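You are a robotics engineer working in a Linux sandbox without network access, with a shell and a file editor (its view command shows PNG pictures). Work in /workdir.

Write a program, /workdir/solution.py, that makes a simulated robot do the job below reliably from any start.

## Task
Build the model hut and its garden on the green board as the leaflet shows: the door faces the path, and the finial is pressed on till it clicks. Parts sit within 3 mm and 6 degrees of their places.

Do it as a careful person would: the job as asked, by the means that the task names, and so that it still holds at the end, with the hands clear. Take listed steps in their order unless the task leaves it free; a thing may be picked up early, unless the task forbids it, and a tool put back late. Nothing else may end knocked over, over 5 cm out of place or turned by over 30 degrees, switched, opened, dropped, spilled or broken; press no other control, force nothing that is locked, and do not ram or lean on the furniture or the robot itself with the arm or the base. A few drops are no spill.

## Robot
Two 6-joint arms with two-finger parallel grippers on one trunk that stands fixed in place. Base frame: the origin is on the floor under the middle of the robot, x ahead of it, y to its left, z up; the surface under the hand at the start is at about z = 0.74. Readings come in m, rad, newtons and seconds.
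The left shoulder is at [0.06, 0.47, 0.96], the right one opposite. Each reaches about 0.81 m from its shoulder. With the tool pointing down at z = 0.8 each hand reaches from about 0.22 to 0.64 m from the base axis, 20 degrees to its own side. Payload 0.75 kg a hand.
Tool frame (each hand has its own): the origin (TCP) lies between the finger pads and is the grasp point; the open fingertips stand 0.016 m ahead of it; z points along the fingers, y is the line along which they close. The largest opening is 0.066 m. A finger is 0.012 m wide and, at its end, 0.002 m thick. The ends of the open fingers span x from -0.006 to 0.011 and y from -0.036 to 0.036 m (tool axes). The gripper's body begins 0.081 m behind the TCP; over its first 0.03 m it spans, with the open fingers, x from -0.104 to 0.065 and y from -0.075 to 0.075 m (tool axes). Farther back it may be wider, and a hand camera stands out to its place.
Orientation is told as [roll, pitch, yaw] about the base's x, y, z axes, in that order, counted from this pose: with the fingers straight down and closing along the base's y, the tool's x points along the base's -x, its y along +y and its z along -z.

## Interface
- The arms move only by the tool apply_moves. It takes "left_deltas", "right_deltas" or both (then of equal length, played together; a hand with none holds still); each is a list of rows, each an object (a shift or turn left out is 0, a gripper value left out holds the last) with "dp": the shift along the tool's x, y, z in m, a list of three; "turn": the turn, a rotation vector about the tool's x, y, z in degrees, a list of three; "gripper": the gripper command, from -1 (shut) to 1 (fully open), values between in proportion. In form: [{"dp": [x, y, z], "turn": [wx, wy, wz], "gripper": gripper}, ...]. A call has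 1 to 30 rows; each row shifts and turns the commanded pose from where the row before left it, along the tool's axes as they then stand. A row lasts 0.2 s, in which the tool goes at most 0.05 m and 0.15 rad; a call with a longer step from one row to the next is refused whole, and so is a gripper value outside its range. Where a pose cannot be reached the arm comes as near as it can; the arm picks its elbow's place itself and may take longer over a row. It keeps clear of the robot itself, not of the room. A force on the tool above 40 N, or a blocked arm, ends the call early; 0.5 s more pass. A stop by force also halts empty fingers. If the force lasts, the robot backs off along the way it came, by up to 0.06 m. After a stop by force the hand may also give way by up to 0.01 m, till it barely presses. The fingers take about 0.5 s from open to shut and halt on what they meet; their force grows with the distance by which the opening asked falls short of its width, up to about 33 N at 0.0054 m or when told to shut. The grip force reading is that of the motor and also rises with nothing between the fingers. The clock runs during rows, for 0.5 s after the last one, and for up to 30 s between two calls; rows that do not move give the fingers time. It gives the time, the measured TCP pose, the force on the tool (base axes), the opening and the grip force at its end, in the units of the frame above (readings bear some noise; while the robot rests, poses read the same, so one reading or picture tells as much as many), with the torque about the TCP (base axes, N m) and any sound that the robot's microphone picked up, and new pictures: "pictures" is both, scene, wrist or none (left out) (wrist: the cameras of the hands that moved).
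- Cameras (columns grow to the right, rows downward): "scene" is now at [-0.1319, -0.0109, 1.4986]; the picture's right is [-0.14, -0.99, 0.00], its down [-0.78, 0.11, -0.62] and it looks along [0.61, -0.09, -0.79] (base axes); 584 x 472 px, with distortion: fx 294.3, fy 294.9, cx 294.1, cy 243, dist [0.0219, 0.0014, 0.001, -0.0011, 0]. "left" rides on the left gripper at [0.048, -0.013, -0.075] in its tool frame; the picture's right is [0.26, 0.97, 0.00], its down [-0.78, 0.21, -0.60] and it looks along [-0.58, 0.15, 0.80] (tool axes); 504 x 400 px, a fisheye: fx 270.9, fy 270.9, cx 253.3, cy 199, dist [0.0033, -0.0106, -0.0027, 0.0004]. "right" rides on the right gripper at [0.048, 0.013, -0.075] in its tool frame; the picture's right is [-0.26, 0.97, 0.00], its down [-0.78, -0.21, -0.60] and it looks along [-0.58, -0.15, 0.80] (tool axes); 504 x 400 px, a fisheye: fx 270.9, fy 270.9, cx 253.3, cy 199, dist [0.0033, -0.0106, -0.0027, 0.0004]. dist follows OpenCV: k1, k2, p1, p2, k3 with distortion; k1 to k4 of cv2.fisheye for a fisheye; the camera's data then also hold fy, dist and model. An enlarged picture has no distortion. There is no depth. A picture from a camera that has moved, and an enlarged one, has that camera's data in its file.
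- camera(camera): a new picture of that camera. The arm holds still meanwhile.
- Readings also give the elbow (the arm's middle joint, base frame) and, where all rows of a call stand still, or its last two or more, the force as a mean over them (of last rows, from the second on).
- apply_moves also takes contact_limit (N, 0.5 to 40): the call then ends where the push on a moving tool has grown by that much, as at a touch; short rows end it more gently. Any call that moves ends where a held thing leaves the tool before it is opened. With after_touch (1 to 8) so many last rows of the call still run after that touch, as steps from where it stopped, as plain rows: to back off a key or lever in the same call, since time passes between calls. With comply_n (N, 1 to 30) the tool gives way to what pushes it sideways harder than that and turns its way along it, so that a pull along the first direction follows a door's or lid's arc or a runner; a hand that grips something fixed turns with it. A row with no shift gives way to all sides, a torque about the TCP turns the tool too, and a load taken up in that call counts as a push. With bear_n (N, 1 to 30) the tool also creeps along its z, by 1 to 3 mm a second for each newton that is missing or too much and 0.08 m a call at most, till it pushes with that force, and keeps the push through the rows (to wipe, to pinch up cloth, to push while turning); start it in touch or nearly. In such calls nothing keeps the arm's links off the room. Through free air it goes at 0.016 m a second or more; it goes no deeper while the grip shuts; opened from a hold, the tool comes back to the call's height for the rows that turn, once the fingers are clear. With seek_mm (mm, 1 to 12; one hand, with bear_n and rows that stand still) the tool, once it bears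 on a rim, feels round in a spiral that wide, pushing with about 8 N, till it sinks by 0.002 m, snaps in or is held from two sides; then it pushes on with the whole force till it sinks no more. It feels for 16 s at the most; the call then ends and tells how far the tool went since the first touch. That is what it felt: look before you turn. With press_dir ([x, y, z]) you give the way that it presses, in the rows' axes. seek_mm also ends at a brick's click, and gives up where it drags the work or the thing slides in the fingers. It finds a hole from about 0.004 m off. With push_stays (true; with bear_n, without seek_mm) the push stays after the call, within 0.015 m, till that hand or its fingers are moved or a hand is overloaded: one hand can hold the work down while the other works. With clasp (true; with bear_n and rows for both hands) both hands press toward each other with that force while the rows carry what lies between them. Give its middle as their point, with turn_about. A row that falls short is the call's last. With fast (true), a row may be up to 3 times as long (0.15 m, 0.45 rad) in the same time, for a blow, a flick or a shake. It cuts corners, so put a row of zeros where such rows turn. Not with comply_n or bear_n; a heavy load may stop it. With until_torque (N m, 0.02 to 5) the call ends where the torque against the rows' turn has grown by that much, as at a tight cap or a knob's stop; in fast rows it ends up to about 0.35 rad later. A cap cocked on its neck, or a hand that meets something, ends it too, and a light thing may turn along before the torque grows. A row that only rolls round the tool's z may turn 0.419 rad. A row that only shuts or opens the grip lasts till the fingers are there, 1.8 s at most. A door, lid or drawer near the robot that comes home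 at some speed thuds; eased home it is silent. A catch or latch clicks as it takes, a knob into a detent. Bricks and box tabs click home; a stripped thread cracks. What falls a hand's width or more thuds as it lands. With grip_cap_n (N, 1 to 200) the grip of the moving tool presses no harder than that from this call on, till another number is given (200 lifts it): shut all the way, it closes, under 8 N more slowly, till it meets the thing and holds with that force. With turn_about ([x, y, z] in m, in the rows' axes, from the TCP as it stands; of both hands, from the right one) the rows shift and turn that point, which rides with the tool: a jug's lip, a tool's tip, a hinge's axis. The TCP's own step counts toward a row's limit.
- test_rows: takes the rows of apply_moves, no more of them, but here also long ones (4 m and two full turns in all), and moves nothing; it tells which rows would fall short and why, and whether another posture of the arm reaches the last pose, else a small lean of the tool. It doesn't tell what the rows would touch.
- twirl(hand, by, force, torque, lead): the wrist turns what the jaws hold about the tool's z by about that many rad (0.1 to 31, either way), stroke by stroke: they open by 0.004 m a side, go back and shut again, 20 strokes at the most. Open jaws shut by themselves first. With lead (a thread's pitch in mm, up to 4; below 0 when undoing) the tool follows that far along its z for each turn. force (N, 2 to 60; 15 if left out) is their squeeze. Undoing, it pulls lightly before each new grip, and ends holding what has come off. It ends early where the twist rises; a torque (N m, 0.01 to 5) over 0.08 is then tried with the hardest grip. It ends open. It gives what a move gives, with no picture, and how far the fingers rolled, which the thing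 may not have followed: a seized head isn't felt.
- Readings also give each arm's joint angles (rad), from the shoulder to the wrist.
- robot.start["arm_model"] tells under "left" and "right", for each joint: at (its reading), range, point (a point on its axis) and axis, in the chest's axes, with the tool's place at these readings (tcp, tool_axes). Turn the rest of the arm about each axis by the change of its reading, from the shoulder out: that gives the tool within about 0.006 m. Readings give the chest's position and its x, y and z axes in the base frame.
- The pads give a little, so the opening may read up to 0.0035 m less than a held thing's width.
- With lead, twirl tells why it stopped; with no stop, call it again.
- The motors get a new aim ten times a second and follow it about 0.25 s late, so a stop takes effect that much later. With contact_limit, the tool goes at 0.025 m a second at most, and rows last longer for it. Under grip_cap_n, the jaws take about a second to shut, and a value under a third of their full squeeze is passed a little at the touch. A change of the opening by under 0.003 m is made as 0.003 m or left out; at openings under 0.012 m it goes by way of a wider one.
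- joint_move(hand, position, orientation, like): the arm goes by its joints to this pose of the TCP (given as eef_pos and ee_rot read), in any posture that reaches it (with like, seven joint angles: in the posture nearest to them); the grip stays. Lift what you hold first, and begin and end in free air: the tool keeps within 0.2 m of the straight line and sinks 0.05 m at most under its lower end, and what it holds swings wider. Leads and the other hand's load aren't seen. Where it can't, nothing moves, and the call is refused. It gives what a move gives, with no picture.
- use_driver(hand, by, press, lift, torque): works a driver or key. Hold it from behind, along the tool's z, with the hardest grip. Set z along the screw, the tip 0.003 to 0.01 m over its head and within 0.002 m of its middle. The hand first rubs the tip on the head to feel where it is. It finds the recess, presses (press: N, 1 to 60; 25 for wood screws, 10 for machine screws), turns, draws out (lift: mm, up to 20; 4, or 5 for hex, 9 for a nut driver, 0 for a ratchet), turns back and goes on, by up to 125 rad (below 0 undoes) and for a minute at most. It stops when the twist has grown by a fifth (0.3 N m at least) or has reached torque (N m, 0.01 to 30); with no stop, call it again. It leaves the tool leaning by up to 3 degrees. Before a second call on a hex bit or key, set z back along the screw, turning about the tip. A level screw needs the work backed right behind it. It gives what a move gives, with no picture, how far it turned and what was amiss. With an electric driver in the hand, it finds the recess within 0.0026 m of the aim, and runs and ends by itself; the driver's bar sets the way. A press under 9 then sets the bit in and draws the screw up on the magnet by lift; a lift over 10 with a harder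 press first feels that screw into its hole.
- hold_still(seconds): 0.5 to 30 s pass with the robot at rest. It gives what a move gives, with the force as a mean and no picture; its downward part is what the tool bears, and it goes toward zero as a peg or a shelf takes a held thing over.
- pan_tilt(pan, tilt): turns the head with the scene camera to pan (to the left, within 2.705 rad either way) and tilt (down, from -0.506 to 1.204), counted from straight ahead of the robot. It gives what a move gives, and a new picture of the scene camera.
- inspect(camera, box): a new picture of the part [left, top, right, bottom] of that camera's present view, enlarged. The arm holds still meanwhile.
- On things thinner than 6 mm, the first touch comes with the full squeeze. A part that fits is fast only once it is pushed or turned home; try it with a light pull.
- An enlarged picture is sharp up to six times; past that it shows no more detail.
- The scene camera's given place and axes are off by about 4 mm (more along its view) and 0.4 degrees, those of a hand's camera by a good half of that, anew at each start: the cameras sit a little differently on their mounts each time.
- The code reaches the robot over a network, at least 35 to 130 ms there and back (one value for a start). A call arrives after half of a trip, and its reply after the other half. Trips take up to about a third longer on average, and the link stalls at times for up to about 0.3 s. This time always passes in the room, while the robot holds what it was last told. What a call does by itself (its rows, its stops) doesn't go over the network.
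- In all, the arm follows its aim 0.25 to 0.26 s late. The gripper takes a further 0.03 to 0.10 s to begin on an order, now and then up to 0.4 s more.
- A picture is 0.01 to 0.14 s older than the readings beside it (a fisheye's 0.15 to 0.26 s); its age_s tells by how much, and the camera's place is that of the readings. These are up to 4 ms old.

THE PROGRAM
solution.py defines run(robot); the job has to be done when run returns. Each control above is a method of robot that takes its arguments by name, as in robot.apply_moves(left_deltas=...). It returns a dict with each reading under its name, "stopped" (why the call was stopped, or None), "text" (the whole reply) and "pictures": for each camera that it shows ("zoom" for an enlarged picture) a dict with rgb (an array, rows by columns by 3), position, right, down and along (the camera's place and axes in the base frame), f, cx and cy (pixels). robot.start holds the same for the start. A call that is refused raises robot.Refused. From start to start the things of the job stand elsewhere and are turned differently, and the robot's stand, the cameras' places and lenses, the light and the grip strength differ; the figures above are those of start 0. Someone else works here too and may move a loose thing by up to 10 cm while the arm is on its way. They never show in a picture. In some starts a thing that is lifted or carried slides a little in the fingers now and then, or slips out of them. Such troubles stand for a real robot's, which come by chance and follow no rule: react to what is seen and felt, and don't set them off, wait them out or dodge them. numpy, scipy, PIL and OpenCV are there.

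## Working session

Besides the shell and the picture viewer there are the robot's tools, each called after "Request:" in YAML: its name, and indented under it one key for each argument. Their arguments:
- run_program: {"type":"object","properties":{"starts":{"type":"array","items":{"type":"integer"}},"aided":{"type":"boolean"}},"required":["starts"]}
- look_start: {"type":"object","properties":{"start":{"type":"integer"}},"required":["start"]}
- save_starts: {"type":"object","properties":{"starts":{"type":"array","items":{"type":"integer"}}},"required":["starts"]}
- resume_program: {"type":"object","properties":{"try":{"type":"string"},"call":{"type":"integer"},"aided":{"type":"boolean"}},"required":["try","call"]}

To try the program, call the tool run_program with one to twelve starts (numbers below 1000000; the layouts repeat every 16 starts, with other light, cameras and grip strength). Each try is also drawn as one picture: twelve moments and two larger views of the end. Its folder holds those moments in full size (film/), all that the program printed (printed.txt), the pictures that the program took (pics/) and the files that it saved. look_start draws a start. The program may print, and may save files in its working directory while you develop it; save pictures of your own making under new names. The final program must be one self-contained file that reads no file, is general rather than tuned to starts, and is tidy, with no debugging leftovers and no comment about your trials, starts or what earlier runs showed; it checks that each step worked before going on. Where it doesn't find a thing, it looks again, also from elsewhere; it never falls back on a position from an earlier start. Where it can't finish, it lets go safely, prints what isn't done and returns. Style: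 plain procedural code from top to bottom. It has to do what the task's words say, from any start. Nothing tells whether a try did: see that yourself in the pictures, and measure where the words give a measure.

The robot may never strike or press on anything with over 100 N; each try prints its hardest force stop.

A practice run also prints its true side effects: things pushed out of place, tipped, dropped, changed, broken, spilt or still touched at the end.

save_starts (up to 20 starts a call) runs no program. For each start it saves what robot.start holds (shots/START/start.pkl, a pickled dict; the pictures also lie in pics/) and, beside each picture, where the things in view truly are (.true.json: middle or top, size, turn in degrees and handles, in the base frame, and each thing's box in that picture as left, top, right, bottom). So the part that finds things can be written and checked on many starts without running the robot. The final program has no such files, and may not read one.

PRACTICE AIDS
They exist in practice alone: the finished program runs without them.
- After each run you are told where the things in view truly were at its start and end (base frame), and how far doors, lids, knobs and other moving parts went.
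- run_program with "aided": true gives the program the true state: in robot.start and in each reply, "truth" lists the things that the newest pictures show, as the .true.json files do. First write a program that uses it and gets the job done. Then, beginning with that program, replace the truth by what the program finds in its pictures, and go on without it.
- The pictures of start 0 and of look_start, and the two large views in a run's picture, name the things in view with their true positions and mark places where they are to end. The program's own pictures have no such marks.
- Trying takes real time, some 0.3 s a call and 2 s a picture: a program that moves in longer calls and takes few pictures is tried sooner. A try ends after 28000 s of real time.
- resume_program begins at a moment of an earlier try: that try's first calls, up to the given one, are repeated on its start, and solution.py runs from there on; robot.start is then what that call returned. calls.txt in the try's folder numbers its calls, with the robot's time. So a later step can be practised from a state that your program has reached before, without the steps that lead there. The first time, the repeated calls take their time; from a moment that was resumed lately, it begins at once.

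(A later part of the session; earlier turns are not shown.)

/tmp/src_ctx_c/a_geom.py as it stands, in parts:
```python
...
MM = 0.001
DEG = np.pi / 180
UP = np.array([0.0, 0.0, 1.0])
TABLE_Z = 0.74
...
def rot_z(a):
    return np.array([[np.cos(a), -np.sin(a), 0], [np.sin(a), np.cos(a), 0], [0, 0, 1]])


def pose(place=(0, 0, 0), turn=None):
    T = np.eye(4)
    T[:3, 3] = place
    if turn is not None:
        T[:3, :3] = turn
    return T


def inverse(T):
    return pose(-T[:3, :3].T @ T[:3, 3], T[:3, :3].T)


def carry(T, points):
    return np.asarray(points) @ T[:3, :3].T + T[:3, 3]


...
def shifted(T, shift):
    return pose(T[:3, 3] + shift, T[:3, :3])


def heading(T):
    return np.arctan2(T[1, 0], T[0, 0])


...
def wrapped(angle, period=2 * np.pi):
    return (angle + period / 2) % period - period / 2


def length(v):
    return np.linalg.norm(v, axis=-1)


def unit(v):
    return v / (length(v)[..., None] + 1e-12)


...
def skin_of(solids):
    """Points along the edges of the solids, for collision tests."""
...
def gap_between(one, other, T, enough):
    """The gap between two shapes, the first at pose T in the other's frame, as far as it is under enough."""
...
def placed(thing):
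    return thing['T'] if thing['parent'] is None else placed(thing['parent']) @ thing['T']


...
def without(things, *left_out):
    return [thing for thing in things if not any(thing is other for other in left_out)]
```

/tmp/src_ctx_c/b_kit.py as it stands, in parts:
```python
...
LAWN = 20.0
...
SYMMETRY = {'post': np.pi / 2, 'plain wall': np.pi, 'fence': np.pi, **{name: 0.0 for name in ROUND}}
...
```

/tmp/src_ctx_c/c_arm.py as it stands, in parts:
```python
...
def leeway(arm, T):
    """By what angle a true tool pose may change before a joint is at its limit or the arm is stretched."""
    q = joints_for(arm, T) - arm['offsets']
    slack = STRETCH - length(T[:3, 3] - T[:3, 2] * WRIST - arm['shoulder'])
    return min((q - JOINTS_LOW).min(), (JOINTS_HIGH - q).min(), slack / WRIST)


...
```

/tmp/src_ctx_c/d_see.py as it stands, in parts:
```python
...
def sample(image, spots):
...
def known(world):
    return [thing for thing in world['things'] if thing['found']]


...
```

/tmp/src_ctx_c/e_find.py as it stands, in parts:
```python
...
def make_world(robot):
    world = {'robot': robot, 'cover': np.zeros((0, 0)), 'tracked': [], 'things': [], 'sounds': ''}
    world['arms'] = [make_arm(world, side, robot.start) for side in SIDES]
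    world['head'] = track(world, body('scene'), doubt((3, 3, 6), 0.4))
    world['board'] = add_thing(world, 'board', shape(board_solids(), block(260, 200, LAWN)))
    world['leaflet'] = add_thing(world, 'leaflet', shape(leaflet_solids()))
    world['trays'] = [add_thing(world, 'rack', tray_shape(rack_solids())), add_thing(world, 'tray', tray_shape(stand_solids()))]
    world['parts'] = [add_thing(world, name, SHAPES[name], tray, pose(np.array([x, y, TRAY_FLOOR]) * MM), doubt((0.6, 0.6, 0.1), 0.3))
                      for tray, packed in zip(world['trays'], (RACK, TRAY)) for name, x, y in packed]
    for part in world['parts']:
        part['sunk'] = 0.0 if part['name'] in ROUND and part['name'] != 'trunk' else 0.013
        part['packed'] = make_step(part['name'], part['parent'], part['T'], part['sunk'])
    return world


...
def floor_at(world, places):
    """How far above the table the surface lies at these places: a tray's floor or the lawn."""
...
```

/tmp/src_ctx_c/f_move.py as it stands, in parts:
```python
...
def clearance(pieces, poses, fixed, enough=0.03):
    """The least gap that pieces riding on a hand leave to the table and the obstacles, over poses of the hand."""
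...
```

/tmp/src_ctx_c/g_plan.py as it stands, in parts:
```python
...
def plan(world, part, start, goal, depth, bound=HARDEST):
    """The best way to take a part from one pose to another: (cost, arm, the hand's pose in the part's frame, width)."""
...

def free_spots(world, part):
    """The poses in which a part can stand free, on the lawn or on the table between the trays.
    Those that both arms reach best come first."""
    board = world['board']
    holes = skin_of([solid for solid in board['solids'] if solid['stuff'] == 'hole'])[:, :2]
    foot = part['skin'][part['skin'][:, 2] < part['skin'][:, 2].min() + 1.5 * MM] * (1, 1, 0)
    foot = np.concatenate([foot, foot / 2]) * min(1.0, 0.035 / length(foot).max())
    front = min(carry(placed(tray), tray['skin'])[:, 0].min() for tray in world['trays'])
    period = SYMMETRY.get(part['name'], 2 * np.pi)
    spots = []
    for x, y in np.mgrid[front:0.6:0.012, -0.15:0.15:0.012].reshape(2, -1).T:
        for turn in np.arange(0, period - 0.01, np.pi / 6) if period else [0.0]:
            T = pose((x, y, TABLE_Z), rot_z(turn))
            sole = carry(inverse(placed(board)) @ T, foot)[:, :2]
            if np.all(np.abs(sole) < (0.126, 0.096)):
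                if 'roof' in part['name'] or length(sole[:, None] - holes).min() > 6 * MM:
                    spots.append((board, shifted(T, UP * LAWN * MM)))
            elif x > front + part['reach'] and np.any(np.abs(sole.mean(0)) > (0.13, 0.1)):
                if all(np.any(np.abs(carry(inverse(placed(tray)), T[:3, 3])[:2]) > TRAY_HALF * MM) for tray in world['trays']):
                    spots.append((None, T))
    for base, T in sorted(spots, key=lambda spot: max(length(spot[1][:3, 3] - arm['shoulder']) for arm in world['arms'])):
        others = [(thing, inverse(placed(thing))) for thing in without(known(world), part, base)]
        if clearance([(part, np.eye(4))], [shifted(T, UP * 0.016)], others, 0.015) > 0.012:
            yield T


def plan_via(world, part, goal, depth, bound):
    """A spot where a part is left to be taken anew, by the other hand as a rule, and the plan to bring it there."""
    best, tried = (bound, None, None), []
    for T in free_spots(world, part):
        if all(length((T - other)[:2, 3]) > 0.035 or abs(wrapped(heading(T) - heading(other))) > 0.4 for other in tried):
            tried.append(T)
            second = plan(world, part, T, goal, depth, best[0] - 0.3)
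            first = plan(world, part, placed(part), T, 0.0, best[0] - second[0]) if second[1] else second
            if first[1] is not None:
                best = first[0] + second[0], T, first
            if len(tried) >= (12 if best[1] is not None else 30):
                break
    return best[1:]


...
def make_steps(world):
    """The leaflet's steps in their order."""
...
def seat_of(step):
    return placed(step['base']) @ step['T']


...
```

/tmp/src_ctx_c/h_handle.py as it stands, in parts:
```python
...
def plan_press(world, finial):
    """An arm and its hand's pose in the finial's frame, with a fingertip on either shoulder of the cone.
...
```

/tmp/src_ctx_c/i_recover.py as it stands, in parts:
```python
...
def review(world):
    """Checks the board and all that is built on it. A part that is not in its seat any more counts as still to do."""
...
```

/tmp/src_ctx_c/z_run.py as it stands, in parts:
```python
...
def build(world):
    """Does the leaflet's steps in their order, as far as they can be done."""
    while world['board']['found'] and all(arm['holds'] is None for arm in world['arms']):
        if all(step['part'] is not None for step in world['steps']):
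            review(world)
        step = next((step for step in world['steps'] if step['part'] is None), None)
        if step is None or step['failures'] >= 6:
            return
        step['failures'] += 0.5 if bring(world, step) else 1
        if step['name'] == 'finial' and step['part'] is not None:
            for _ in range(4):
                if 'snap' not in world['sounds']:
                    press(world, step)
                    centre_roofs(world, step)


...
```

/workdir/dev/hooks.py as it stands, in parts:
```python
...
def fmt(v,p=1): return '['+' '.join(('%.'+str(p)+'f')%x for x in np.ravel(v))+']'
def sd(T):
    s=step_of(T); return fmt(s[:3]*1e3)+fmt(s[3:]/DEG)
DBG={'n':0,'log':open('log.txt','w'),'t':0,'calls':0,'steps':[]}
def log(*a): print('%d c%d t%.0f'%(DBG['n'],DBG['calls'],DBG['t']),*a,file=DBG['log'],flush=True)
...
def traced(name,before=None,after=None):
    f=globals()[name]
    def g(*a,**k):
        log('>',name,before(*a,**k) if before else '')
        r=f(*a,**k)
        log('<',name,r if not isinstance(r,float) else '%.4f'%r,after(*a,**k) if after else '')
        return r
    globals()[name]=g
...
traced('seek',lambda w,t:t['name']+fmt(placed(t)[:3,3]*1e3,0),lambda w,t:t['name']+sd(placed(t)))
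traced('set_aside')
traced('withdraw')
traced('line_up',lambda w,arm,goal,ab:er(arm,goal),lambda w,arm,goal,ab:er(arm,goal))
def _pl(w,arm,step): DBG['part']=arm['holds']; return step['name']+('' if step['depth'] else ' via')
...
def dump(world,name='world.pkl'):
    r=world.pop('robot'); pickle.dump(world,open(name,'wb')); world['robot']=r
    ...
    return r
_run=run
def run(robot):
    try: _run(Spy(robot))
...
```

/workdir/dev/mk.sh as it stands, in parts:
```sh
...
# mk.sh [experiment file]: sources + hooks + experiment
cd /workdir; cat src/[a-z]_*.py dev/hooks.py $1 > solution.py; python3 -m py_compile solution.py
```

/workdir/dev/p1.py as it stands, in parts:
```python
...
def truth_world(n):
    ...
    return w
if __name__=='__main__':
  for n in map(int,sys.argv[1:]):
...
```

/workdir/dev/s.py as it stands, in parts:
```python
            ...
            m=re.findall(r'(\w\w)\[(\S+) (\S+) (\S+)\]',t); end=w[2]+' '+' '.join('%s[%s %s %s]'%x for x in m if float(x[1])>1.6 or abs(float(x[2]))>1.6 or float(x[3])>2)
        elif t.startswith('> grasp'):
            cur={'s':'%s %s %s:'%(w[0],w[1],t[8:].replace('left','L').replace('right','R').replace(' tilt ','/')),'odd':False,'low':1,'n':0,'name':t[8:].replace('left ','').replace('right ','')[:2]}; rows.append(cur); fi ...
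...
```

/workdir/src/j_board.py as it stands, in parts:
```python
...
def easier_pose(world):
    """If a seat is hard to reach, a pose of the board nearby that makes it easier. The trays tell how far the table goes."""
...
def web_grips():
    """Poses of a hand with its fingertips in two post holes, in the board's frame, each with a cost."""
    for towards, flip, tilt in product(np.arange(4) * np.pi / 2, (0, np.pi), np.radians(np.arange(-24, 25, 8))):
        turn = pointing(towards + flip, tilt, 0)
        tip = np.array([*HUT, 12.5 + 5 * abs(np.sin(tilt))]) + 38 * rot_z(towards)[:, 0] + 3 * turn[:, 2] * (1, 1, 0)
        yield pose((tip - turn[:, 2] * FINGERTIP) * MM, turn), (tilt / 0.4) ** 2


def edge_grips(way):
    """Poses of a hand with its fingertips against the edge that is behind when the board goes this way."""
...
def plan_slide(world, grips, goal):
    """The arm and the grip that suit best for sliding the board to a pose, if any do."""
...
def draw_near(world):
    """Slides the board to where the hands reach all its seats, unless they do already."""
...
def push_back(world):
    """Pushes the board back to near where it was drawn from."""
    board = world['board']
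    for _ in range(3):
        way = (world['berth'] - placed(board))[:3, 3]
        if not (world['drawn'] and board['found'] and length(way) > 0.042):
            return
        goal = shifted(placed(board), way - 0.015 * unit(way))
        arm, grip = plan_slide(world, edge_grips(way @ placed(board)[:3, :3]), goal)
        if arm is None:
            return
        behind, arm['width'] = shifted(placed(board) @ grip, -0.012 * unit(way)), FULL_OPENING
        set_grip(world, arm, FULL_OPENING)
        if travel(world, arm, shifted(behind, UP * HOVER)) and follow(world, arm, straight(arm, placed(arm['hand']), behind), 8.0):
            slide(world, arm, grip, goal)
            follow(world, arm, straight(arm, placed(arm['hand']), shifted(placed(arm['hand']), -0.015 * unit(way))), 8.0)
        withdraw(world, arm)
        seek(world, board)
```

View /workdir/dev/m.png

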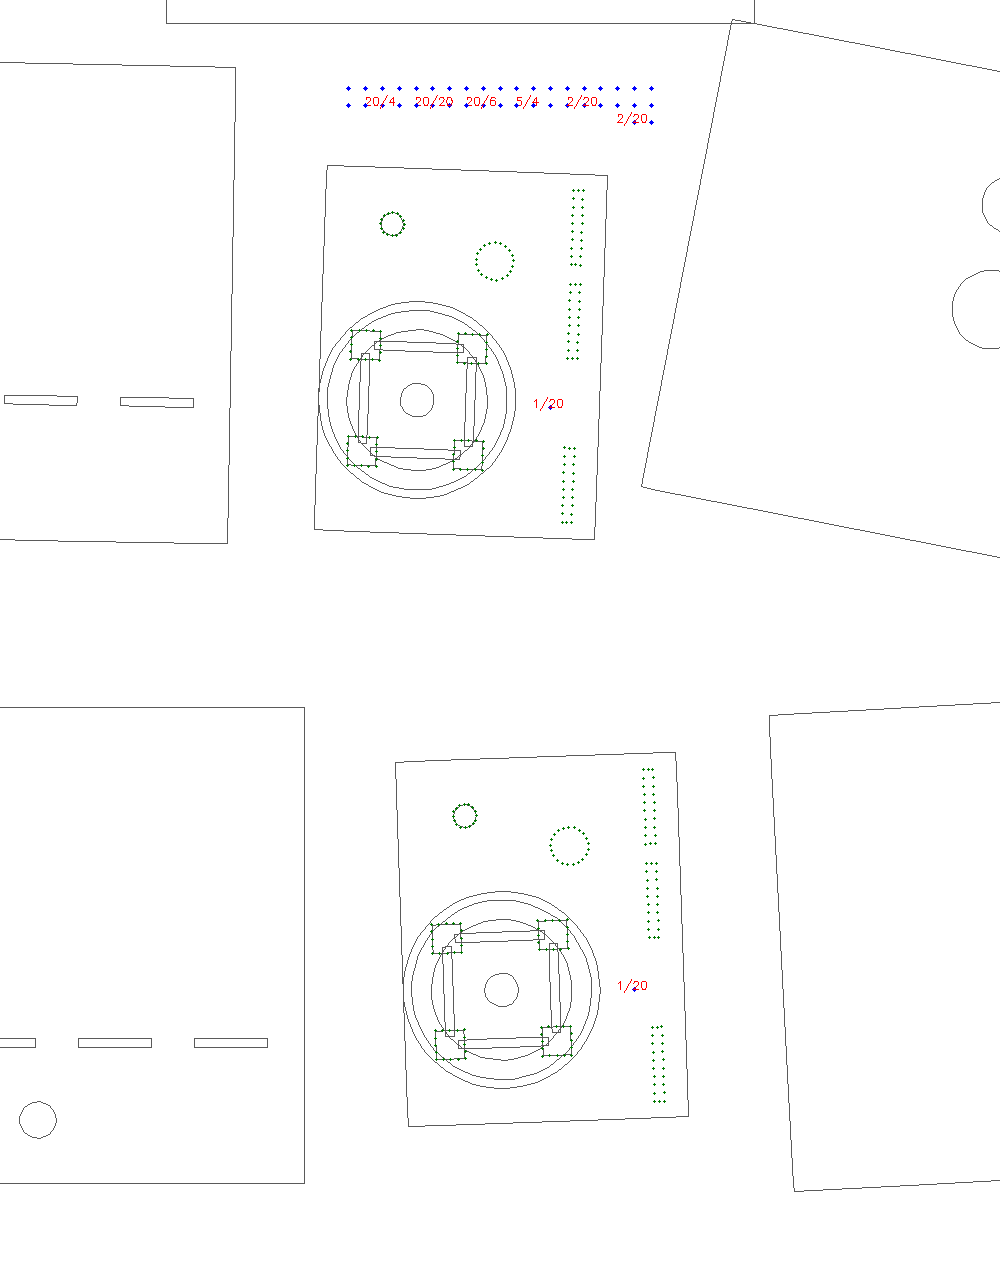

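```bash
cd /workdir; python3 - <<'E'
s=open('src/g_plan.py').read()
a=s.index('def free_spots'); b=s.index('def plan_via')
s=s[:a]+'''def firm_lawn(board):
    """A map of the lawn, a pixel for each mm, that is set where there is no hole or edge nearby."""
    lawn = np.ones((201, 261), np.uint8)
    for hole in [solid for solid in board['solids'] if solid['stuff'] == 'hole']:
        cv2.fillConvexPoly(lawn, cv2.convexHull(np.int32(skin_of([hole])[:, :2] / MM + (130.5, 100.5))), 0)
    return cv2.erode(lawn, np.ones((11, 11)), borderValue=0)


def free_spots(world, part):
    """The poses in which a part can stand free, on the lawn or on the table between the trays.
    Those that both arms reach best come first."""
    board, lawn = world['board'], firm_lawn(world['board'])
    foot = part['skin'][part['skin'][:, 2] < part['skin'][:, 2].min() + 0.5 * MM] * (1, 1, 0)
    spread = foot @ np.array([rot_z(a)[:, 0] for a in np.arange(12) * np.pi / 6]).T
    front = min(carry(placed(tray), tray['skin'])[:, 0].min() for tray in world['trays'])
    period = SYMMETRY.get(part['name'], 2 * np.pi)
    spots = []
    for x, y in np.mgrid[front:0.6:0.012, -0.15:0.15:0.012].reshape(2, -1).T:
        for turn in np.arange(0, period - 0.01, np.pi / 6) if period else [0.0]:
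            T = pose((x, y, TABLE_Z), rot_z(turn))
            sole = carry(inverse(placed(board)) @ T, foot)[:, :2]
            firm = sample(lawn, sole / MM + (130, 100)) > 0
            if np.all(spread[firm].max(0, initial=0) > np.minimum(0.9 * spread.max(0), 0.013)):
                spots.append((board, shifted(T, UP * LAWN * MM)))
            elif x > front + part['reach'] and floor_at(world, T[None, :3, 3])[0] == 0:
                spots.append((None, T))
    for base, T in sorted(spots, key=lambda spot: max(length(spot[1][:3, 3] - arm['shoulder']) for arm in world['arms'])):
        others = [(thing, inverse(placed(thing))) for thing in without(known(world), part, base)]
        if clearance([(part, np.eye(4))], [shifted(T, UP * 0.016)], others, 0.015) > 0.012:
            yield T


'''+s[b:]
open('src/g_plan.py','w').write(s)
E
grep -n "def clearance" -A14 src/f_move.py | head -3
OMP_NUM_THREADS=1 python3 dev/p5.py 8 35 0 0 13 & OMP_NUM_THREADS=1 python3 dev/p5.py 10 35 0 -24 13; wait; python3 -c "
import cv2,numpy as np
cv2.imwrite('dev/m.png',np.vstack([cv2.imread('dev/m8.png')[50:600,250:800],cv2.imread('dev/m10.png')[50:600,250:800]]))"
```

```text
119:def clearance(pieces, poses, fixed, enough=0.03):
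120-    """The least gap that pieces riding on a hand leave to the table and the obstacles, over poses of the hand."""
121-    middles = np.array([carry(inverse(back), form['middle']) for form, back in fixed]).reshape(-1, 3)
```

View /workdir/dev/m.png

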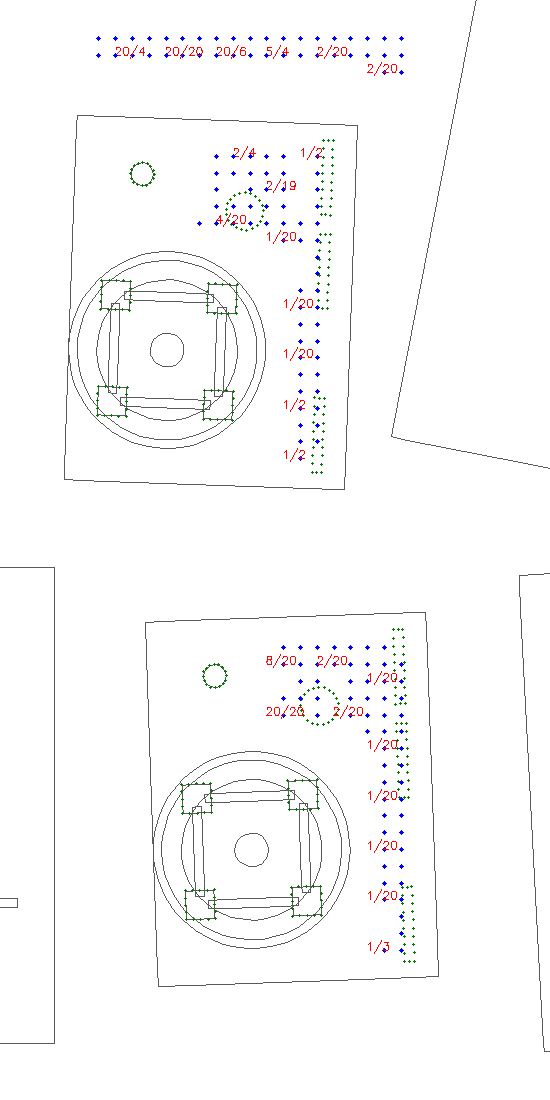

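```bash
cd /workdir; cat > dev/p6.py <<'E'
exec(open('/workdir/dev/p1.py').read().split("if __name__")[0])
for n in range(16):
    w=truth_world(n); B=placed(w['board'])
    print(n,fmt(B[:2,3]*1e3,0),'%.0f'%(heading(B)/DEG),*[fmt((placed(t)-B)[:2,3]*1e3,0)+' %.0f gap %.0f'%(heading(placed(t))/DEG,1e3*gap_between(w['board'],t,inverse(placed(t))@B,0.1)) for t in w['trays']],'front %.0f'%(1e3*max(carry(placed(t),t['skin'])[:,0].min() for t in w['trays'])))
E
python3 dev/p6.py; python3 - <<'E'
import cv2,numpy as np
ims=[cv2.imread('/workdir/shots/%d/pics/000_scene.png'%n) for n in range(16)]
ims=[cv2.putText(cv2.resize(i[40:400],(350,216)),str(n),(3,16),0,0.6,(0,0,255),2) for n,i in enumerate(ims)]
cv2.imwrite('/workdir/dev/m.png',np.vstack([np.hstack(ims[k:k+4]) for k in range(0,16,4)]))
E
```

```text
0 [440 -47] -86 [-45 302] -90 gap 30 [-46 -320] -83 gap 42 front 225
1 [452 8] -8 [-57 297] -90 gap 42 [-60 -289] -93 gap 45 front 225
2 [430 54] -85 [-35 301] -90 gap 27 [-16 -307] -94 gap 28 front 235
3 [376 -59] -87 [19 314] -90 gap 43 [19 -296] -90 gap 26 front 225
4 [426 34] -85 [-31 321] -90 gap 47 [-19 -291] -91 gap 16 front 235
5 [440 65] -180 [-45 290] -90 gap 55 [-27 -323] -98 gap 67 front 226
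6 [447 38] -175 [48 267] -90 gap 20 [54 -352] -96 gap 86 front 325
7 [507 2] -89 [-12 303] -90 gap 36 [-7 -315] -97 gap 35 front 325
8 [446 58] -2 [1 299] -91 gap 61 [10 -294] -101 gap 33 front 275
9 [423 -109] -15 [-28 314] -90 gap 43 [-23 -314] -80 gap 20 front 225
10 [484 0] 26 [-39 305] -90 gap 19 [-38 -306] -87 gap 21 front 275
11 [412 40] 161 [-17 315] -90 gap 38 [-8 -315] -86 gap 30 front 225
12 [511 103] -83 [-66 302] -90 gap 25 [-72 -307] -89 gap 30 front 275
13 [397 -88] -91 [-2 293] -90 gap 26 [-1 -310] -94 gap 39 front 225
14 [377 62] -84 [18 293] -90 gap 18 [24 -340] -79 gap 63 front 225
15 [521 98] 11 [-26 307] -90 gap 45 [-18 -303] -93 gap 36 front 326
```

View /workdir/dev/m.png

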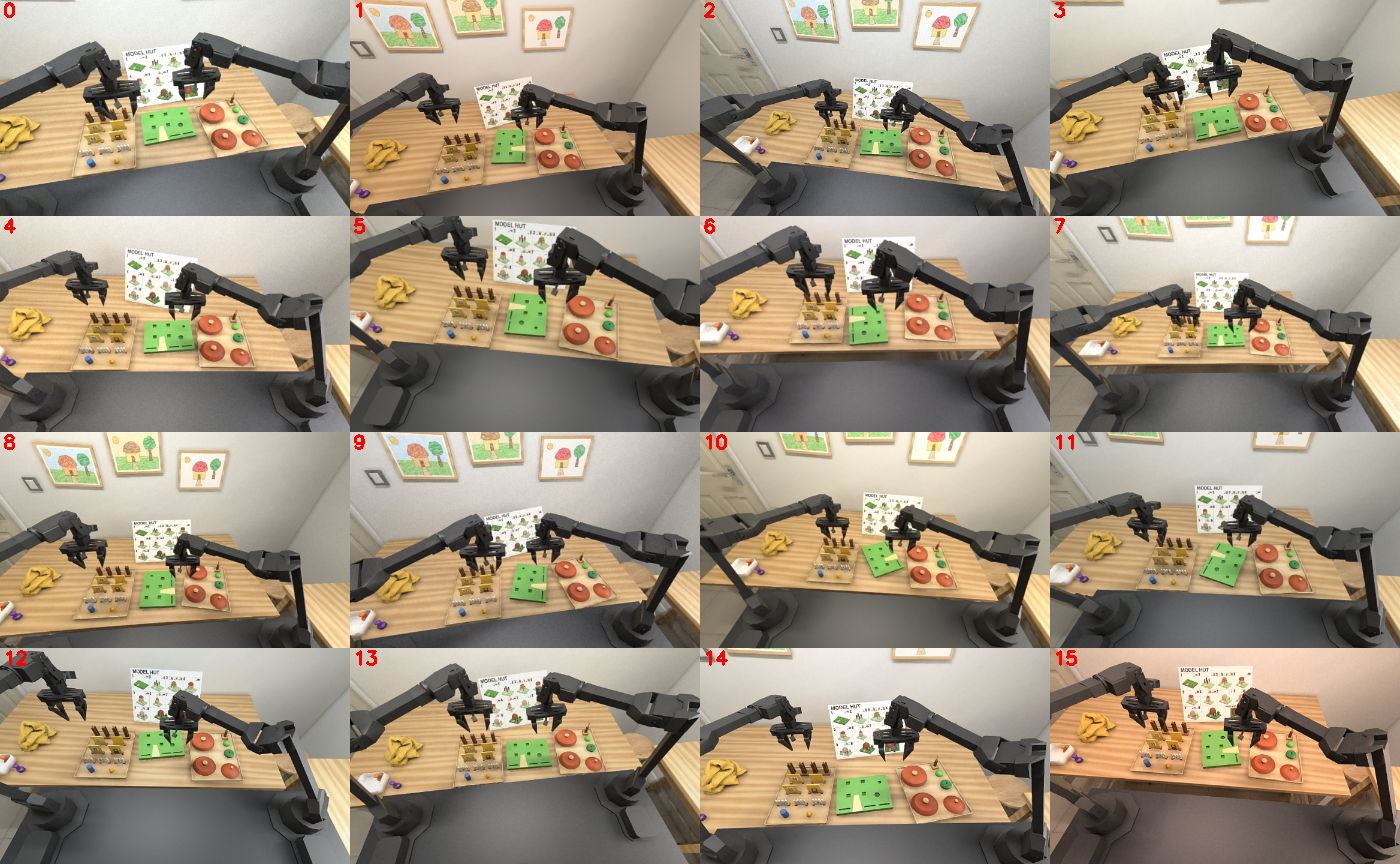

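```bash
cd /workdir; python3 - <<'E'
s=open('src/z_run.py').read()
s=s.replace('''    while world['board']['found'] and all(arm['holds'] is None for arm in world['arms']):
        if all(step['part'] is not None for step in world['steps']):
            review(world)
        step = next((step for step in world['steps'] if step['part'] is None), None)
        if step is None or step['failures'] >= 6:
            return
''','''    board, judged = world['board'], np.eye(4)
    while board['found'] and all(arm['holds'] is None for arm in world['arms']):
        if all(step['part'] is not None for step in world['steps']):
            push_back(world)
            review(world)
        step = next((step for step in world['steps'] if step['part'] is None), None)
        if step is None or step['failures'] >= 6:
            return
        if length(carry(judged, board['skin']) - carry(placed(board), board['skin'])).max() > 0.025:
            draw_near(world)
            judged = placed(board)
            continue
''')
open('src/z_run.py','w').write(s)
s=open('src/e_find.py').read()
s=s.replace("""'things': [], 'sounds': ''}""","""'things': [], 'sounds': '', 'drawn': False}""")
open('src/e_find.py','w').write(s)
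s=open('src/j_board.py').read()
s=s.replace("""        way = (world['berth'] - placed(board))[:3, 3]
        if not (world['drawn'] and board['found'] and length(way) > 0.042):""","""        way = (world['berth'] - placed(board))[:3, 3]
        if not (world['drawn'] and board['found'] and length(way) > 0.044):""")
open('src/j_board.py','w').write(s)
s=open('dev/hooks.py').read()
s=s.replace("traced('set_aside')","""traced('set_aside')
bp=lambda w,*a:sd(placed(w['board']))
traced('draw_near',bp,bp); traced('push_back',bp,bp); traced('slide',lambda w,arm,grip,goal:arm['name']+sd(goal),lambda w,arm,grip,goal:bp(w)+fmt(arm['force']))""")
s=s.replace("_run=run\n","""_pb=push_back
def push_back(world):
    if world['drawn']: dump(world,'w%d.pkl'%DBG['calls']); log('DUMP push')
    _pb(world)
_run=run
""")
open('dev/hooks.py','w').write(s)
s=open('dev/s.py').read()
s=s.replace("""        elif t.startswith('> grasp'):""","""        elif t.startswith('< slide'): print('    slide',t[12:])
        elif t.startswith('> slide'): print('    goal',t[8:])
        elif t.startswith('> grasp'):""")
open('dev/s.py','w').write(s)
E
dev/mk.sh
cat > dev/p7.py <<'E'
exec(open('/workdir/dev/p1.py').read().split("if __name__")[0])
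def random_world(seed):
    r=np.random.default_rng(seed); w=truth_world(0); U=r.uniform
    while True:
        E=r.choice([0.2,0.25,0.3]); x=E+U(0.145,0.26); y=U(-0.11,0.11)
        yaw=r.choice([-90+U(-10,10),U(-28,28),180+U(-28,28),90+U(-10,10)],p=[0.2,0.4,0.25,0.15])
        if not 0.37<x<0.53: continue
        w['board']['T']=pose((x,y,0.74),rot_z(yaw*DEG)); a=U(-11,11)*DEG
        w['trays'][0]['T']=pose((E+0.195,y+U(0.265,0.32),0.74),rot_z(-np.pi/2))
        w['trays'][1]['T']=pose((E+0.025+0.17*np.cos(a)+0.135*abs(np.sin(a)),y-U(0.29,0.35),0.74),rot_z(-np.pi/2+a))
        w['leaflet']['T']=pose((max(x+0.2,E+0.43),y,0.74),rot_z(-np.pi/2))
        if all(0.015<gap_between(w['board'],t,inverse(placed(t))@placed(w['board']),0.1)<0.09 for t in w['trays']): return w,'E%.2f [%.0f %.0f %.0f]'%(E,x*1e3,y*1e3,yaw)
def dry(w):
    out=[]; free=list(w['parts']); t=time.time()
    w['steps']=make_steps(w); B=w['berth']=placed(w['board']); T=easier_pose(w)
    if T is not None:
        arm,G=plan_slide(w,web_grips(),T); w['board']['T']=T
        out.append('DRAG%s%.0f%s'%(fmt((T-B)[:2,3]*1e3,0),wrapped(heading(T)-heading(B))/DEG,arm and arm['name'][0]))
    for st in w['steps']:
        part=[p for p in free if p['name']==st['name']][0]; free=without(free,part)
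        c=[plan(w,part,placed(part),seat_of(st),st['depth'])[0]]
        if c[0]>2.5:
            spot,first=plan_via(w,part,seat_of(st),st['depth'],c[0]-0.5)
            if spot is not None: c=[first[0],plan(w,part,spot,seat_of(st),st['depth'])[0]]
            if max(c)>4: out.append(st['name'][0]+st['name'][-1]+('XX' if max(c)>=20 else fmt(c,0)))
        part['parent'],part['T']=st['base'],st['T']
        if st['name']=='finial':
            arm,G=plan_press(w,part); l=leeway(arm,placed(part)@G)
            if l<0.05: out.append('P%.2f'%l)
    way=(B-placed(w['board']))[:3,3]
    if length(way)>0.044:
        arm,G=plan_slide(w,edge_grips(way@placed(w['board'])[:3,:3]),shifted(placed(w['board']),way-0.015*unit(way))); out.append('PUSH %s'%(arm and arm['name'][0]))
    return '%.0fs '%(time.time()-t)+' '.join(out)
if __name__=='__main__':
    for n in map(int,sys.argv[1:]):
        w,label=random_world(n) if n>=100 else (truth_world(n),'')
        print(n,label,dry(w),flush=True)
E
OMP_NUM_THREADS=1 nohup python3 dev/p7.py $(seq 100 123) > /tmp/r1.txt 2>&1 &
```

```text
(no output)
```

Request:
run_program:
  starts: [71,72,74,79]

```text
start 71: the program ran to its end; ended at 1624 s after 1132 calls; force stops 0; side effects: none; picture: runs/024_start71/film.png
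truly, at the start (base frame, m): green garden board middle [0.507, 0.002, 0.75], turned -89.0 degrees; grooved corner post middle [0.62, 0.395, 0.784], turned -90.0 degrees; grooved corner post middle [0.62, 0.335, 0.784], turned -90.0 degrees; grooved corner post middle [0.62, 0.275, 0.784], turned -90.0 degrees; grooved corner post middle [0.62, 0.215, 0.784], turned -90.0 degrees; plain wall panel middle [0.555, 0.25, 0.779], turned -90.0 degrees; window wall panel middle [0.49, 0.36, 0.779], turned -90.0 degrees; window wall panel middle [0.555, 0.36, 0.779], turned -90.0 degrees; door wall panel middle [0.49, 0.25, 0.779], turned -90.0 degrees; large roof tier middle [0.596, -0.268, 0.765], turned -97.0 degrees; medium roof tier middle [0.433, -0.244, 0.761], turned -97.0 degrees; small roof tier middle [0.385, -0.376, 0.763], turned -97.0 degrees; tree trunk middle [0.625, -0.412, 0.791], turned -97.0 degrees; wide tree crown middle [0.493, -0.398, 0.756], turned -97.0 degrees; small tree crown middle [0.568, -0.406, 0.758], turned -97.0 degrees; rain barrel middle [0.37, 0.36, 0.765], turned -90.0 degrees
truly, at the end (base frame, m): green garden board middle [0.472, 0.006, 0.75], turned -87.0 degrees; grooved corner post middle [0.46, 0.079, 0.79], turned -87.0 degrees; grooved corner post middle [0.464, 0.003, 0.79], turned -176.0 degrees; grooved corner post middle [0.54, 0.007, 0.79], turned -86.0 degrees; window wall panel middle [0.502, 0.005, 0.795], turned 3.0 degrees; door wall panel middle [0.462, 0.04, 0.795], turned -87.0 degrees; large roof tier middle [0.5, 0.044, 0.843], turned -132.0 degrees; medium roof tier middle [0.5, 0.043, 0.867], turned -177.0 degrees; small roof tier middle [0.499, 0.043, 0.889], turned -177.0 degrees; tree trunk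 middle [0.529, -0.081, 0.797], turned 4.0 degrees; wide tree crown middle [0.529, -0.081, 0.817], turned -177.0 degrees; small tree crown middle [0.529, -0.081, 0.843], turned -12.0 degrees; rain barrel middle [0.454, -0.062, 0.771], turned 93.0 degrees; picket fence middle [0.387, 0.093, 0.771], turned -87.0 degrees; picket fence middle [0.394, -0.023, 0.771], turned 93.0 degrees; picket fence middle [0.397, -0.091, 0.771], turned -87.0 degrees
The hut and its garden are built.

start 72: the program ran to its end; ended at 2157 s after 1340 calls; force stops 0; side effects: none; picture: runs/024_start72/film.png
truly, at the start (base frame, m): green garden board middle [0.446, 0.058, 0.75], turned -2.0 degrees; grooved corner post middle [0.573, 0.445, 0.784], turned -91.0 degrees; grooved corner post middle [0.573, 0.385, 0.784], turned -91.0 degrees; grooved corner post middle [0.572, 0.325, 0.784], turned -91.0 degrees; grooved corner post middle [0.571, 0.265, 0.784], turned -91.0 degrees; plain wall panel middle [0.506, 0.301, 0.779], turned -91.0 degrees; window wall panel middle [0.443, 0.412, 0.779], turned -91.0 degrees; window wall panel middle [0.508, 0.411, 0.779], turned -91.0 degrees; door wall panel middle [0.441, 0.302, 0.779], turned -91.0 degrees; large roof tier middle [0.555, -0.201, 0.765], turned -101.0 degrees; medium roof tier middle [0.394, -0.163, 0.761], turned -101.0 degrees; small roof tier middle [0.335, -0.29, 0.763], turned -101.0 degrees; tree trunk middle [0.571, -0.347, 0.791], turned -101.0 degrees; wide tree crown middle [0.441, -0.321, 0.756], turned -101.0 degrees; small tree crown middle [0.516, -0.336, 0.758], turned -101.0 degrees; rain barrel middle [0.323, 0.414, 0.765], turned -91.0 degrees
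truly, at the end (base frame, m): green garden board middle [0.409, 0.058, 0.75], turned 0.0 degrees; grooved corner post middle [0.336, 0.05, 0.79], turned 180.0 degrees; grooved corner post middle [0.336, 0.126, 0.79], turned -180.0 degrees; grooved corner post middle [0.412, 0.05, 0.79], turned -90.0 degrees; window wall panel middle [0.336, 0.087, 0.795], turned -90.0 degrees; door wall panel middle [0.375, 0.05, 0.795], turned 1.0 degrees; large roof tier middle [0.373, 0.09, 0.843], turned -136.0 degrees; medium roof tier middle [0.373, 0.089, 0.867], turned 165.0 degrees; small roof tier middle [0.373, 0.089, 0.889], turned -179.0 degrees; tree trunk middle [0.498, 0.11, 0.797], turned 105.0 degrees; wide tree crown middle [0.498, 0.111, 0.817], turned 46.0 degrees; small tree crown middle [0.498, 0.111, 0.843], turned 59.0 degrees; rain barrel middle [0.474, 0.036, 0.771], turned 44.0 degrees; picket fence middle [0.316, -0.022, 0.771], turned 0.0 degrees; picket fence middle [0.433, -0.022, 0.771], turned -180.0 degrees; picket fence middle [0.501, -0.022, 0.771], turned 0.0 degrees
The hut and its garden are built.

start 74: the program ran to its end; ended at 2212 s after 1430 calls; force stops 0; side effects: none; picture: runs/024_start74/film.png
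truly, at the start (base frame, m): green garden board middle [0.484, 0.0, 0.75], turned 26.0 degrees; grooved corner post middle [0.57, 0.395, 0.784], turned -90.0 degrees; grooved corner post middle [0.57, 0.335, 0.784], turned -90.0 degrees; grooved corner post middle [0.57, 0.275, 0.784], turned -90.0 degrees; grooved corner post middle [0.57, 0.215, 0.784], turned -90.0 degrees; plain wall panel middle [0.505, 0.25, 0.779], turned -90.0 degrees; window wall panel middle [0.44, 0.36, 0.779], turned -90.0 degrees; window wall panel middle [0.505, 0.36, 0.779], turned -90.0 degrees; door wall panel middle [0.44, 0.25, 0.779], turned -90.0 degrees; large roof tier middle [0.533, -0.247, 0.765], turned -87.0 degrees; medium roof tier middle [0.368, -0.25, 0.761], turned -87.0 degrees; small roof tier middle [0.341, -0.387, 0.763], turned -87.0 degrees; tree trunk middle [0.584, -0.385, 0.791], turned -87.0 degrees; wide tree crown middle [0.452, -0.392, 0.756], turned -87.0 degrees; small tree crown middle [0.527, -0.388, 0.758], turned -87.0 degrees; rain barrel middle [0.32, 0.36, 0.765], turned -90.0 degrees
truly, at the end (base frame, m): green garden board middle [0.449, 0.007, 0.75], turned 3.0 degrees; grooved corner post middle [0.377, -0.005, 0.79], turned -87.0 degrees; grooved corner post middle [0.373, 0.071, 0.79], turned -87.0 degrees; grooved corner post middle [0.453, -0.002, 0.79], turned -87.0 degrees; window wall panel middle [0.375, 0.032, 0.795], turned -87.0 degrees; door wall panel middle [0.415, -0.004, 0.795], turned 3.0 degrees; large roof tier middle [0.413, 0.036, 0.843], turned -163.0 degrees; medium roof tier middle [0.413, 0.035, 0.867], turned 168.0 degrees; small roof tier middle [0.413, 0.035, 0.889], turned -148.0 degrees; tree trunk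 middle [0.537, 0.063, 0.797], turned -28.0 degrees; wide tree crown middle [0.536, 0.063, 0.817], turned 152.0 degrees; small tree crown middle [0.537, 0.062, 0.843], turned -101.0 degrees; rain barrel middle [0.516, -0.012, 0.771], turned -74.0 degrees; picket fence middle [0.362, -0.077, 0.771], turned -177.0 degrees; picket fence middle [0.478, -0.072, 0.771], turned -178.0 degrees; picket fence middle [0.545, -0.069, 0.771], turned -177.0 degrees
The hut and its garden are built.

start 79: the program ran to its end; ended at 2973 s after 1877 calls; force stops 0; side effects: none; picture: runs/024_start79/film.png
truly, at the start (base frame, m): green garden board middle [0.521, 0.099, 0.75], turned 11.0 degrees; grooved corner post middle [0.62, 0.495, 0.784], turned -90.0 degrees; grooved corner post middle [0.62, 0.435, 0.784], turned -90.0 degrees; grooved corner post middle [0.62, 0.375, 0.784], turned -90.0 degrees; grooved corner post middle [0.62, 0.315, 0.784], turned -90.0 degrees; plain wall panel middle [0.555, 0.35, 0.779], turned -90.0 degrees; window wall panel middle [0.49, 0.46, 0.779], turned -90.0 degrees; window wall panel middle [0.555, 0.46, 0.779], turned -90.0 degrees; door wall panel middle [0.49, 0.35, 0.779], turned -90.0 degrees; large roof tier middle [0.595, -0.156, 0.765], turned -93.0 degrees; medium roof tier middle [0.431, -0.141, 0.761], turned -93.0 degrees; small roof tier middle [0.39, -0.275, 0.763], turned -93.0 degrees; tree trunk middle [0.632, -0.298, 0.791], turned -93.0 degrees; wide tree crown middle [0.499, -0.291, 0.756], turned -93.0 degrees; small tree crown middle [0.575, -0.295, 0.758], turned -93.0 degrees; rain barrel middle [0.37, 0.46, 0.765], turned -90.0 degrees
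truly, at the end (base frame, m): green garden board middle [0.444, 0.094, 0.75], turned -14.0 degrees; grooved corner post middle [0.342, 0.132, 0.77], turned -180.0 degrees; grooved corner post middle [0.389, 0.179, 0.79], turned 76.0 degrees; grooved corner post middle [0.445, 0.085, 0.79], turned 76.0 degrees; plain wall panel middle [0.426, 0.169, 0.795], turned -14.0 degrees; window wall panel middle [0.38, 0.141, 0.795], turned -104.0 degrees; door wall panel middle [0.408, 0.095, 0.795], turned -15.0 degrees; large roof tier middle [0.417, 0.133, 0.843], turned -105.0 degrees; medium roof tier middle [0.417, 0.133, 0.867], turned -178.0 degrees; small roof tier middle [0.418, 0.132, 0.889], turned -166.0 degrees; tree trunk middle [0.544, 0.123, 0.797], turned 90.0 degrees; wide tree crown middle [0.544, 0.123, 0.817], turned 65.0 degrees; small tree crown middle [0.544, 0.123, 0.843], turned -105.0 degrees; rain barrel middle [0.503, 0.057, 0.771], turned 170.0 degrees; picket fence middle [0.335, 0.039, 0.771], turned 167.0 degrees; picket fence middle [0.449, 0.011, 0.771], turned -14.0 degrees
The hut and its garden are built.
```

```bash
cd /workdir; python3 dev/s.py 024; cat /tmp/r1.txt
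```

```text
  early F 5  early F 6  early F 7    goal left[471.6 -0.1 739.9][-0.0 0.0 -89.3]
    slide  [474.0 5.1 740.0][0.0 0.0 -87.8][9.2 -4.6 2.1]
71 bo0 po po po po do wi wi pl la me sm fiP tr wi sm fe fe2 fe bav ba | t1624  OK
    109 c651 L finial/-18: s1 True [0.9 0.8 0.3] {stopped in row 3 (left hand): the held thing left the tool; the comman} press 1.2 0.8 0.8 1.0 snap
  early F 5  early F 6  early F 7    goal left[409.1 59.2 739.8][0.0 0.0 -1.7]
    slide  [405.4 61.9 740.0][0.0 0.0 -0.9][2.7 2.0 0.3]
72 bo0 po po po po do wi wi pl la me sm fiP trv tr wiv wi smv sm fe fev fe fev fe2 bav ba | t2157  OK
    119 c643 L finial/-6: s2 True [1.0 1.1 0.4] {stopped in row 3 (left hand): the held thing left the tool; the comman} press 1.7 1.2 1.0 0.9 snap
  early F 5  early F 6  early F 7    goal left[449.3 -3.2 739.8][0.0 -0.0 1.6]
    slide  [448.6 1.9 740.0][0.0 0.0 -0.1][0.9 2.3 -0.2]
74 bo0 po po2 po po do wi wi pl la me sm fiP trv tr wiv wi smv sm0 sm fev fe fev fe fev fe bav ba | t2211  OK
    111 c653 L finial/-12: s1 True [0.1 0.8 0.3] {stopped in row 3 (left hand): the held thing left the tool; the comman} press 0.6 0.2 0.1 0.3 snap
    151 c865 L wide crown/-42: {None ['left hand out of reach, approached as far as the arm can: row 2} F157 False [22.1 99.6 5.4] s4 True [0.5 0.7 0.2]
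    175 c974 L small crown/-30: GRASPFAIL w55.9 <181 seek True small crown[275.3 -147.2 738.8][1.0 -1.3 -1.5]> {!FAIL}
  early F 5  early F 6  early F 7    goal left[459.7 104.3 739.9][-0.0 0.0 -12.2]
    slide  [448.1 97.6 740.0][0.0 0.0 -14.9][3.4 -0.8 0.3]
    goal left[509.8 103.6 739.9][-0.1 0.2 -13.3]
    slide  [434.7 102.0 740.0][0.0 0.0 -13.6][-1.5 4.0 5.1]
    goal left[509.8 103.6 739.9][-0.0 0.0 -13.4]
    slide  [438.5 105.1 740.0][0.0 0.0 -13.6][-3.0 7.1 5.9]
    goal left[509.8 103.6 739.9][-0.0 0.0 -13.4]
    slide  [438.8 102.5 740.0][0.0 0.0 -13.5][1.5 -3.0 4.2]
79 bo0 po po po po do2 wi wi10 pl la me sm fiP fi0 trv tr wiv0 wiv wi smv sm fe fev fe fe bav ba0 ba | t2972  OK
    80 c433 L window wall/-12: s13 s14 s14 s14 s15 s12 s13 False [0.8 81.2 1.5] s14 s18 s5 True [0.3 -0.0 0.3]
    141 c1103 L finial/-6: s3 True [0.9 1.2 0.2] {stopped in row 7 (left hand): the held thing left the tool; the comman} press 2.3 2.1 2.3 2.5 snap
    174 c1301 R wide crown/-12: via {stopped in row 4 (right hand): the held thing left the tool; the comma} False [371.4 107.7 1.9] <180 seek True wide crown[511.3 -293.9 744.0][0.0 0.0 -92.3]> {!FAIL}
    247 c1773 R barrel/-42: GRASPFAIL w42.0 <253 seek True barrel[325.3 -19.7 740.7][-0.1 0.1 -0.2]> {!FAIL}
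    253 c1787 R barrel/-42: s0 True [0.2 0.2 0.2] {None ["left hand out of reach, approached as far as the arm can: row 3} {None ["left hand out of reach, approached as far as the arm can: row 1} {None ["left hand out of reach, approached as far as the arm can: row 2} {None ["left hand out of reach, approached as far as the arm can: row 2} {None ["left hand out of reach, approached as far as the arm can: row 2} {None ["l
100 E0.30 [477 34 19] 180s DRAG[-35 0]-24l
101 E0.20 [386 63 -12] 217s 
102 E0.25 [462 71 10] 190s DRAG[-35 0]-24l
103 E0.20 [430 -13 -81] 49s 
104 E0.30 [525 -62 -7] 146s DRAG[-65 20]12r feXX blXX PUSH l
105 E0.20 [459 -89 -6] 90s DRAG[-35 0]0r
106 E0.30 [453 105 -11] 132s 
107 E0.20 [400 1 88] 76s 
108 E0.20 [418 -84 90] 100s DRAG[0 0]12r
109 E0.25 [455 36 -96] 19s 
110 E0.25 [449 70 184] 25s 
111 E0.20 [445 -9 23] 214s DRAG[0 -20]-12l
112 E0.20 [442 66 -24] 151s DRAG[-35 0]0l
113 E0.20 [395 -19 -98] 27s 
114 E0.20 [440 -92 -6] 84s 
115 E0.30 [466 -9 93] 81s feXX
116 E0.20 [446 101 0] 212s DRAG[-35 0]-24l
117 E0.30 [466 13 98] 71s 
118 E0.25 [503 -49 93] 47s DRAG[-35 20]0r
119 E0.25 [479 70 -97] 16s 
120 E0.30 [505 -92 21] 130s DRAG[-35 -20]0r
```

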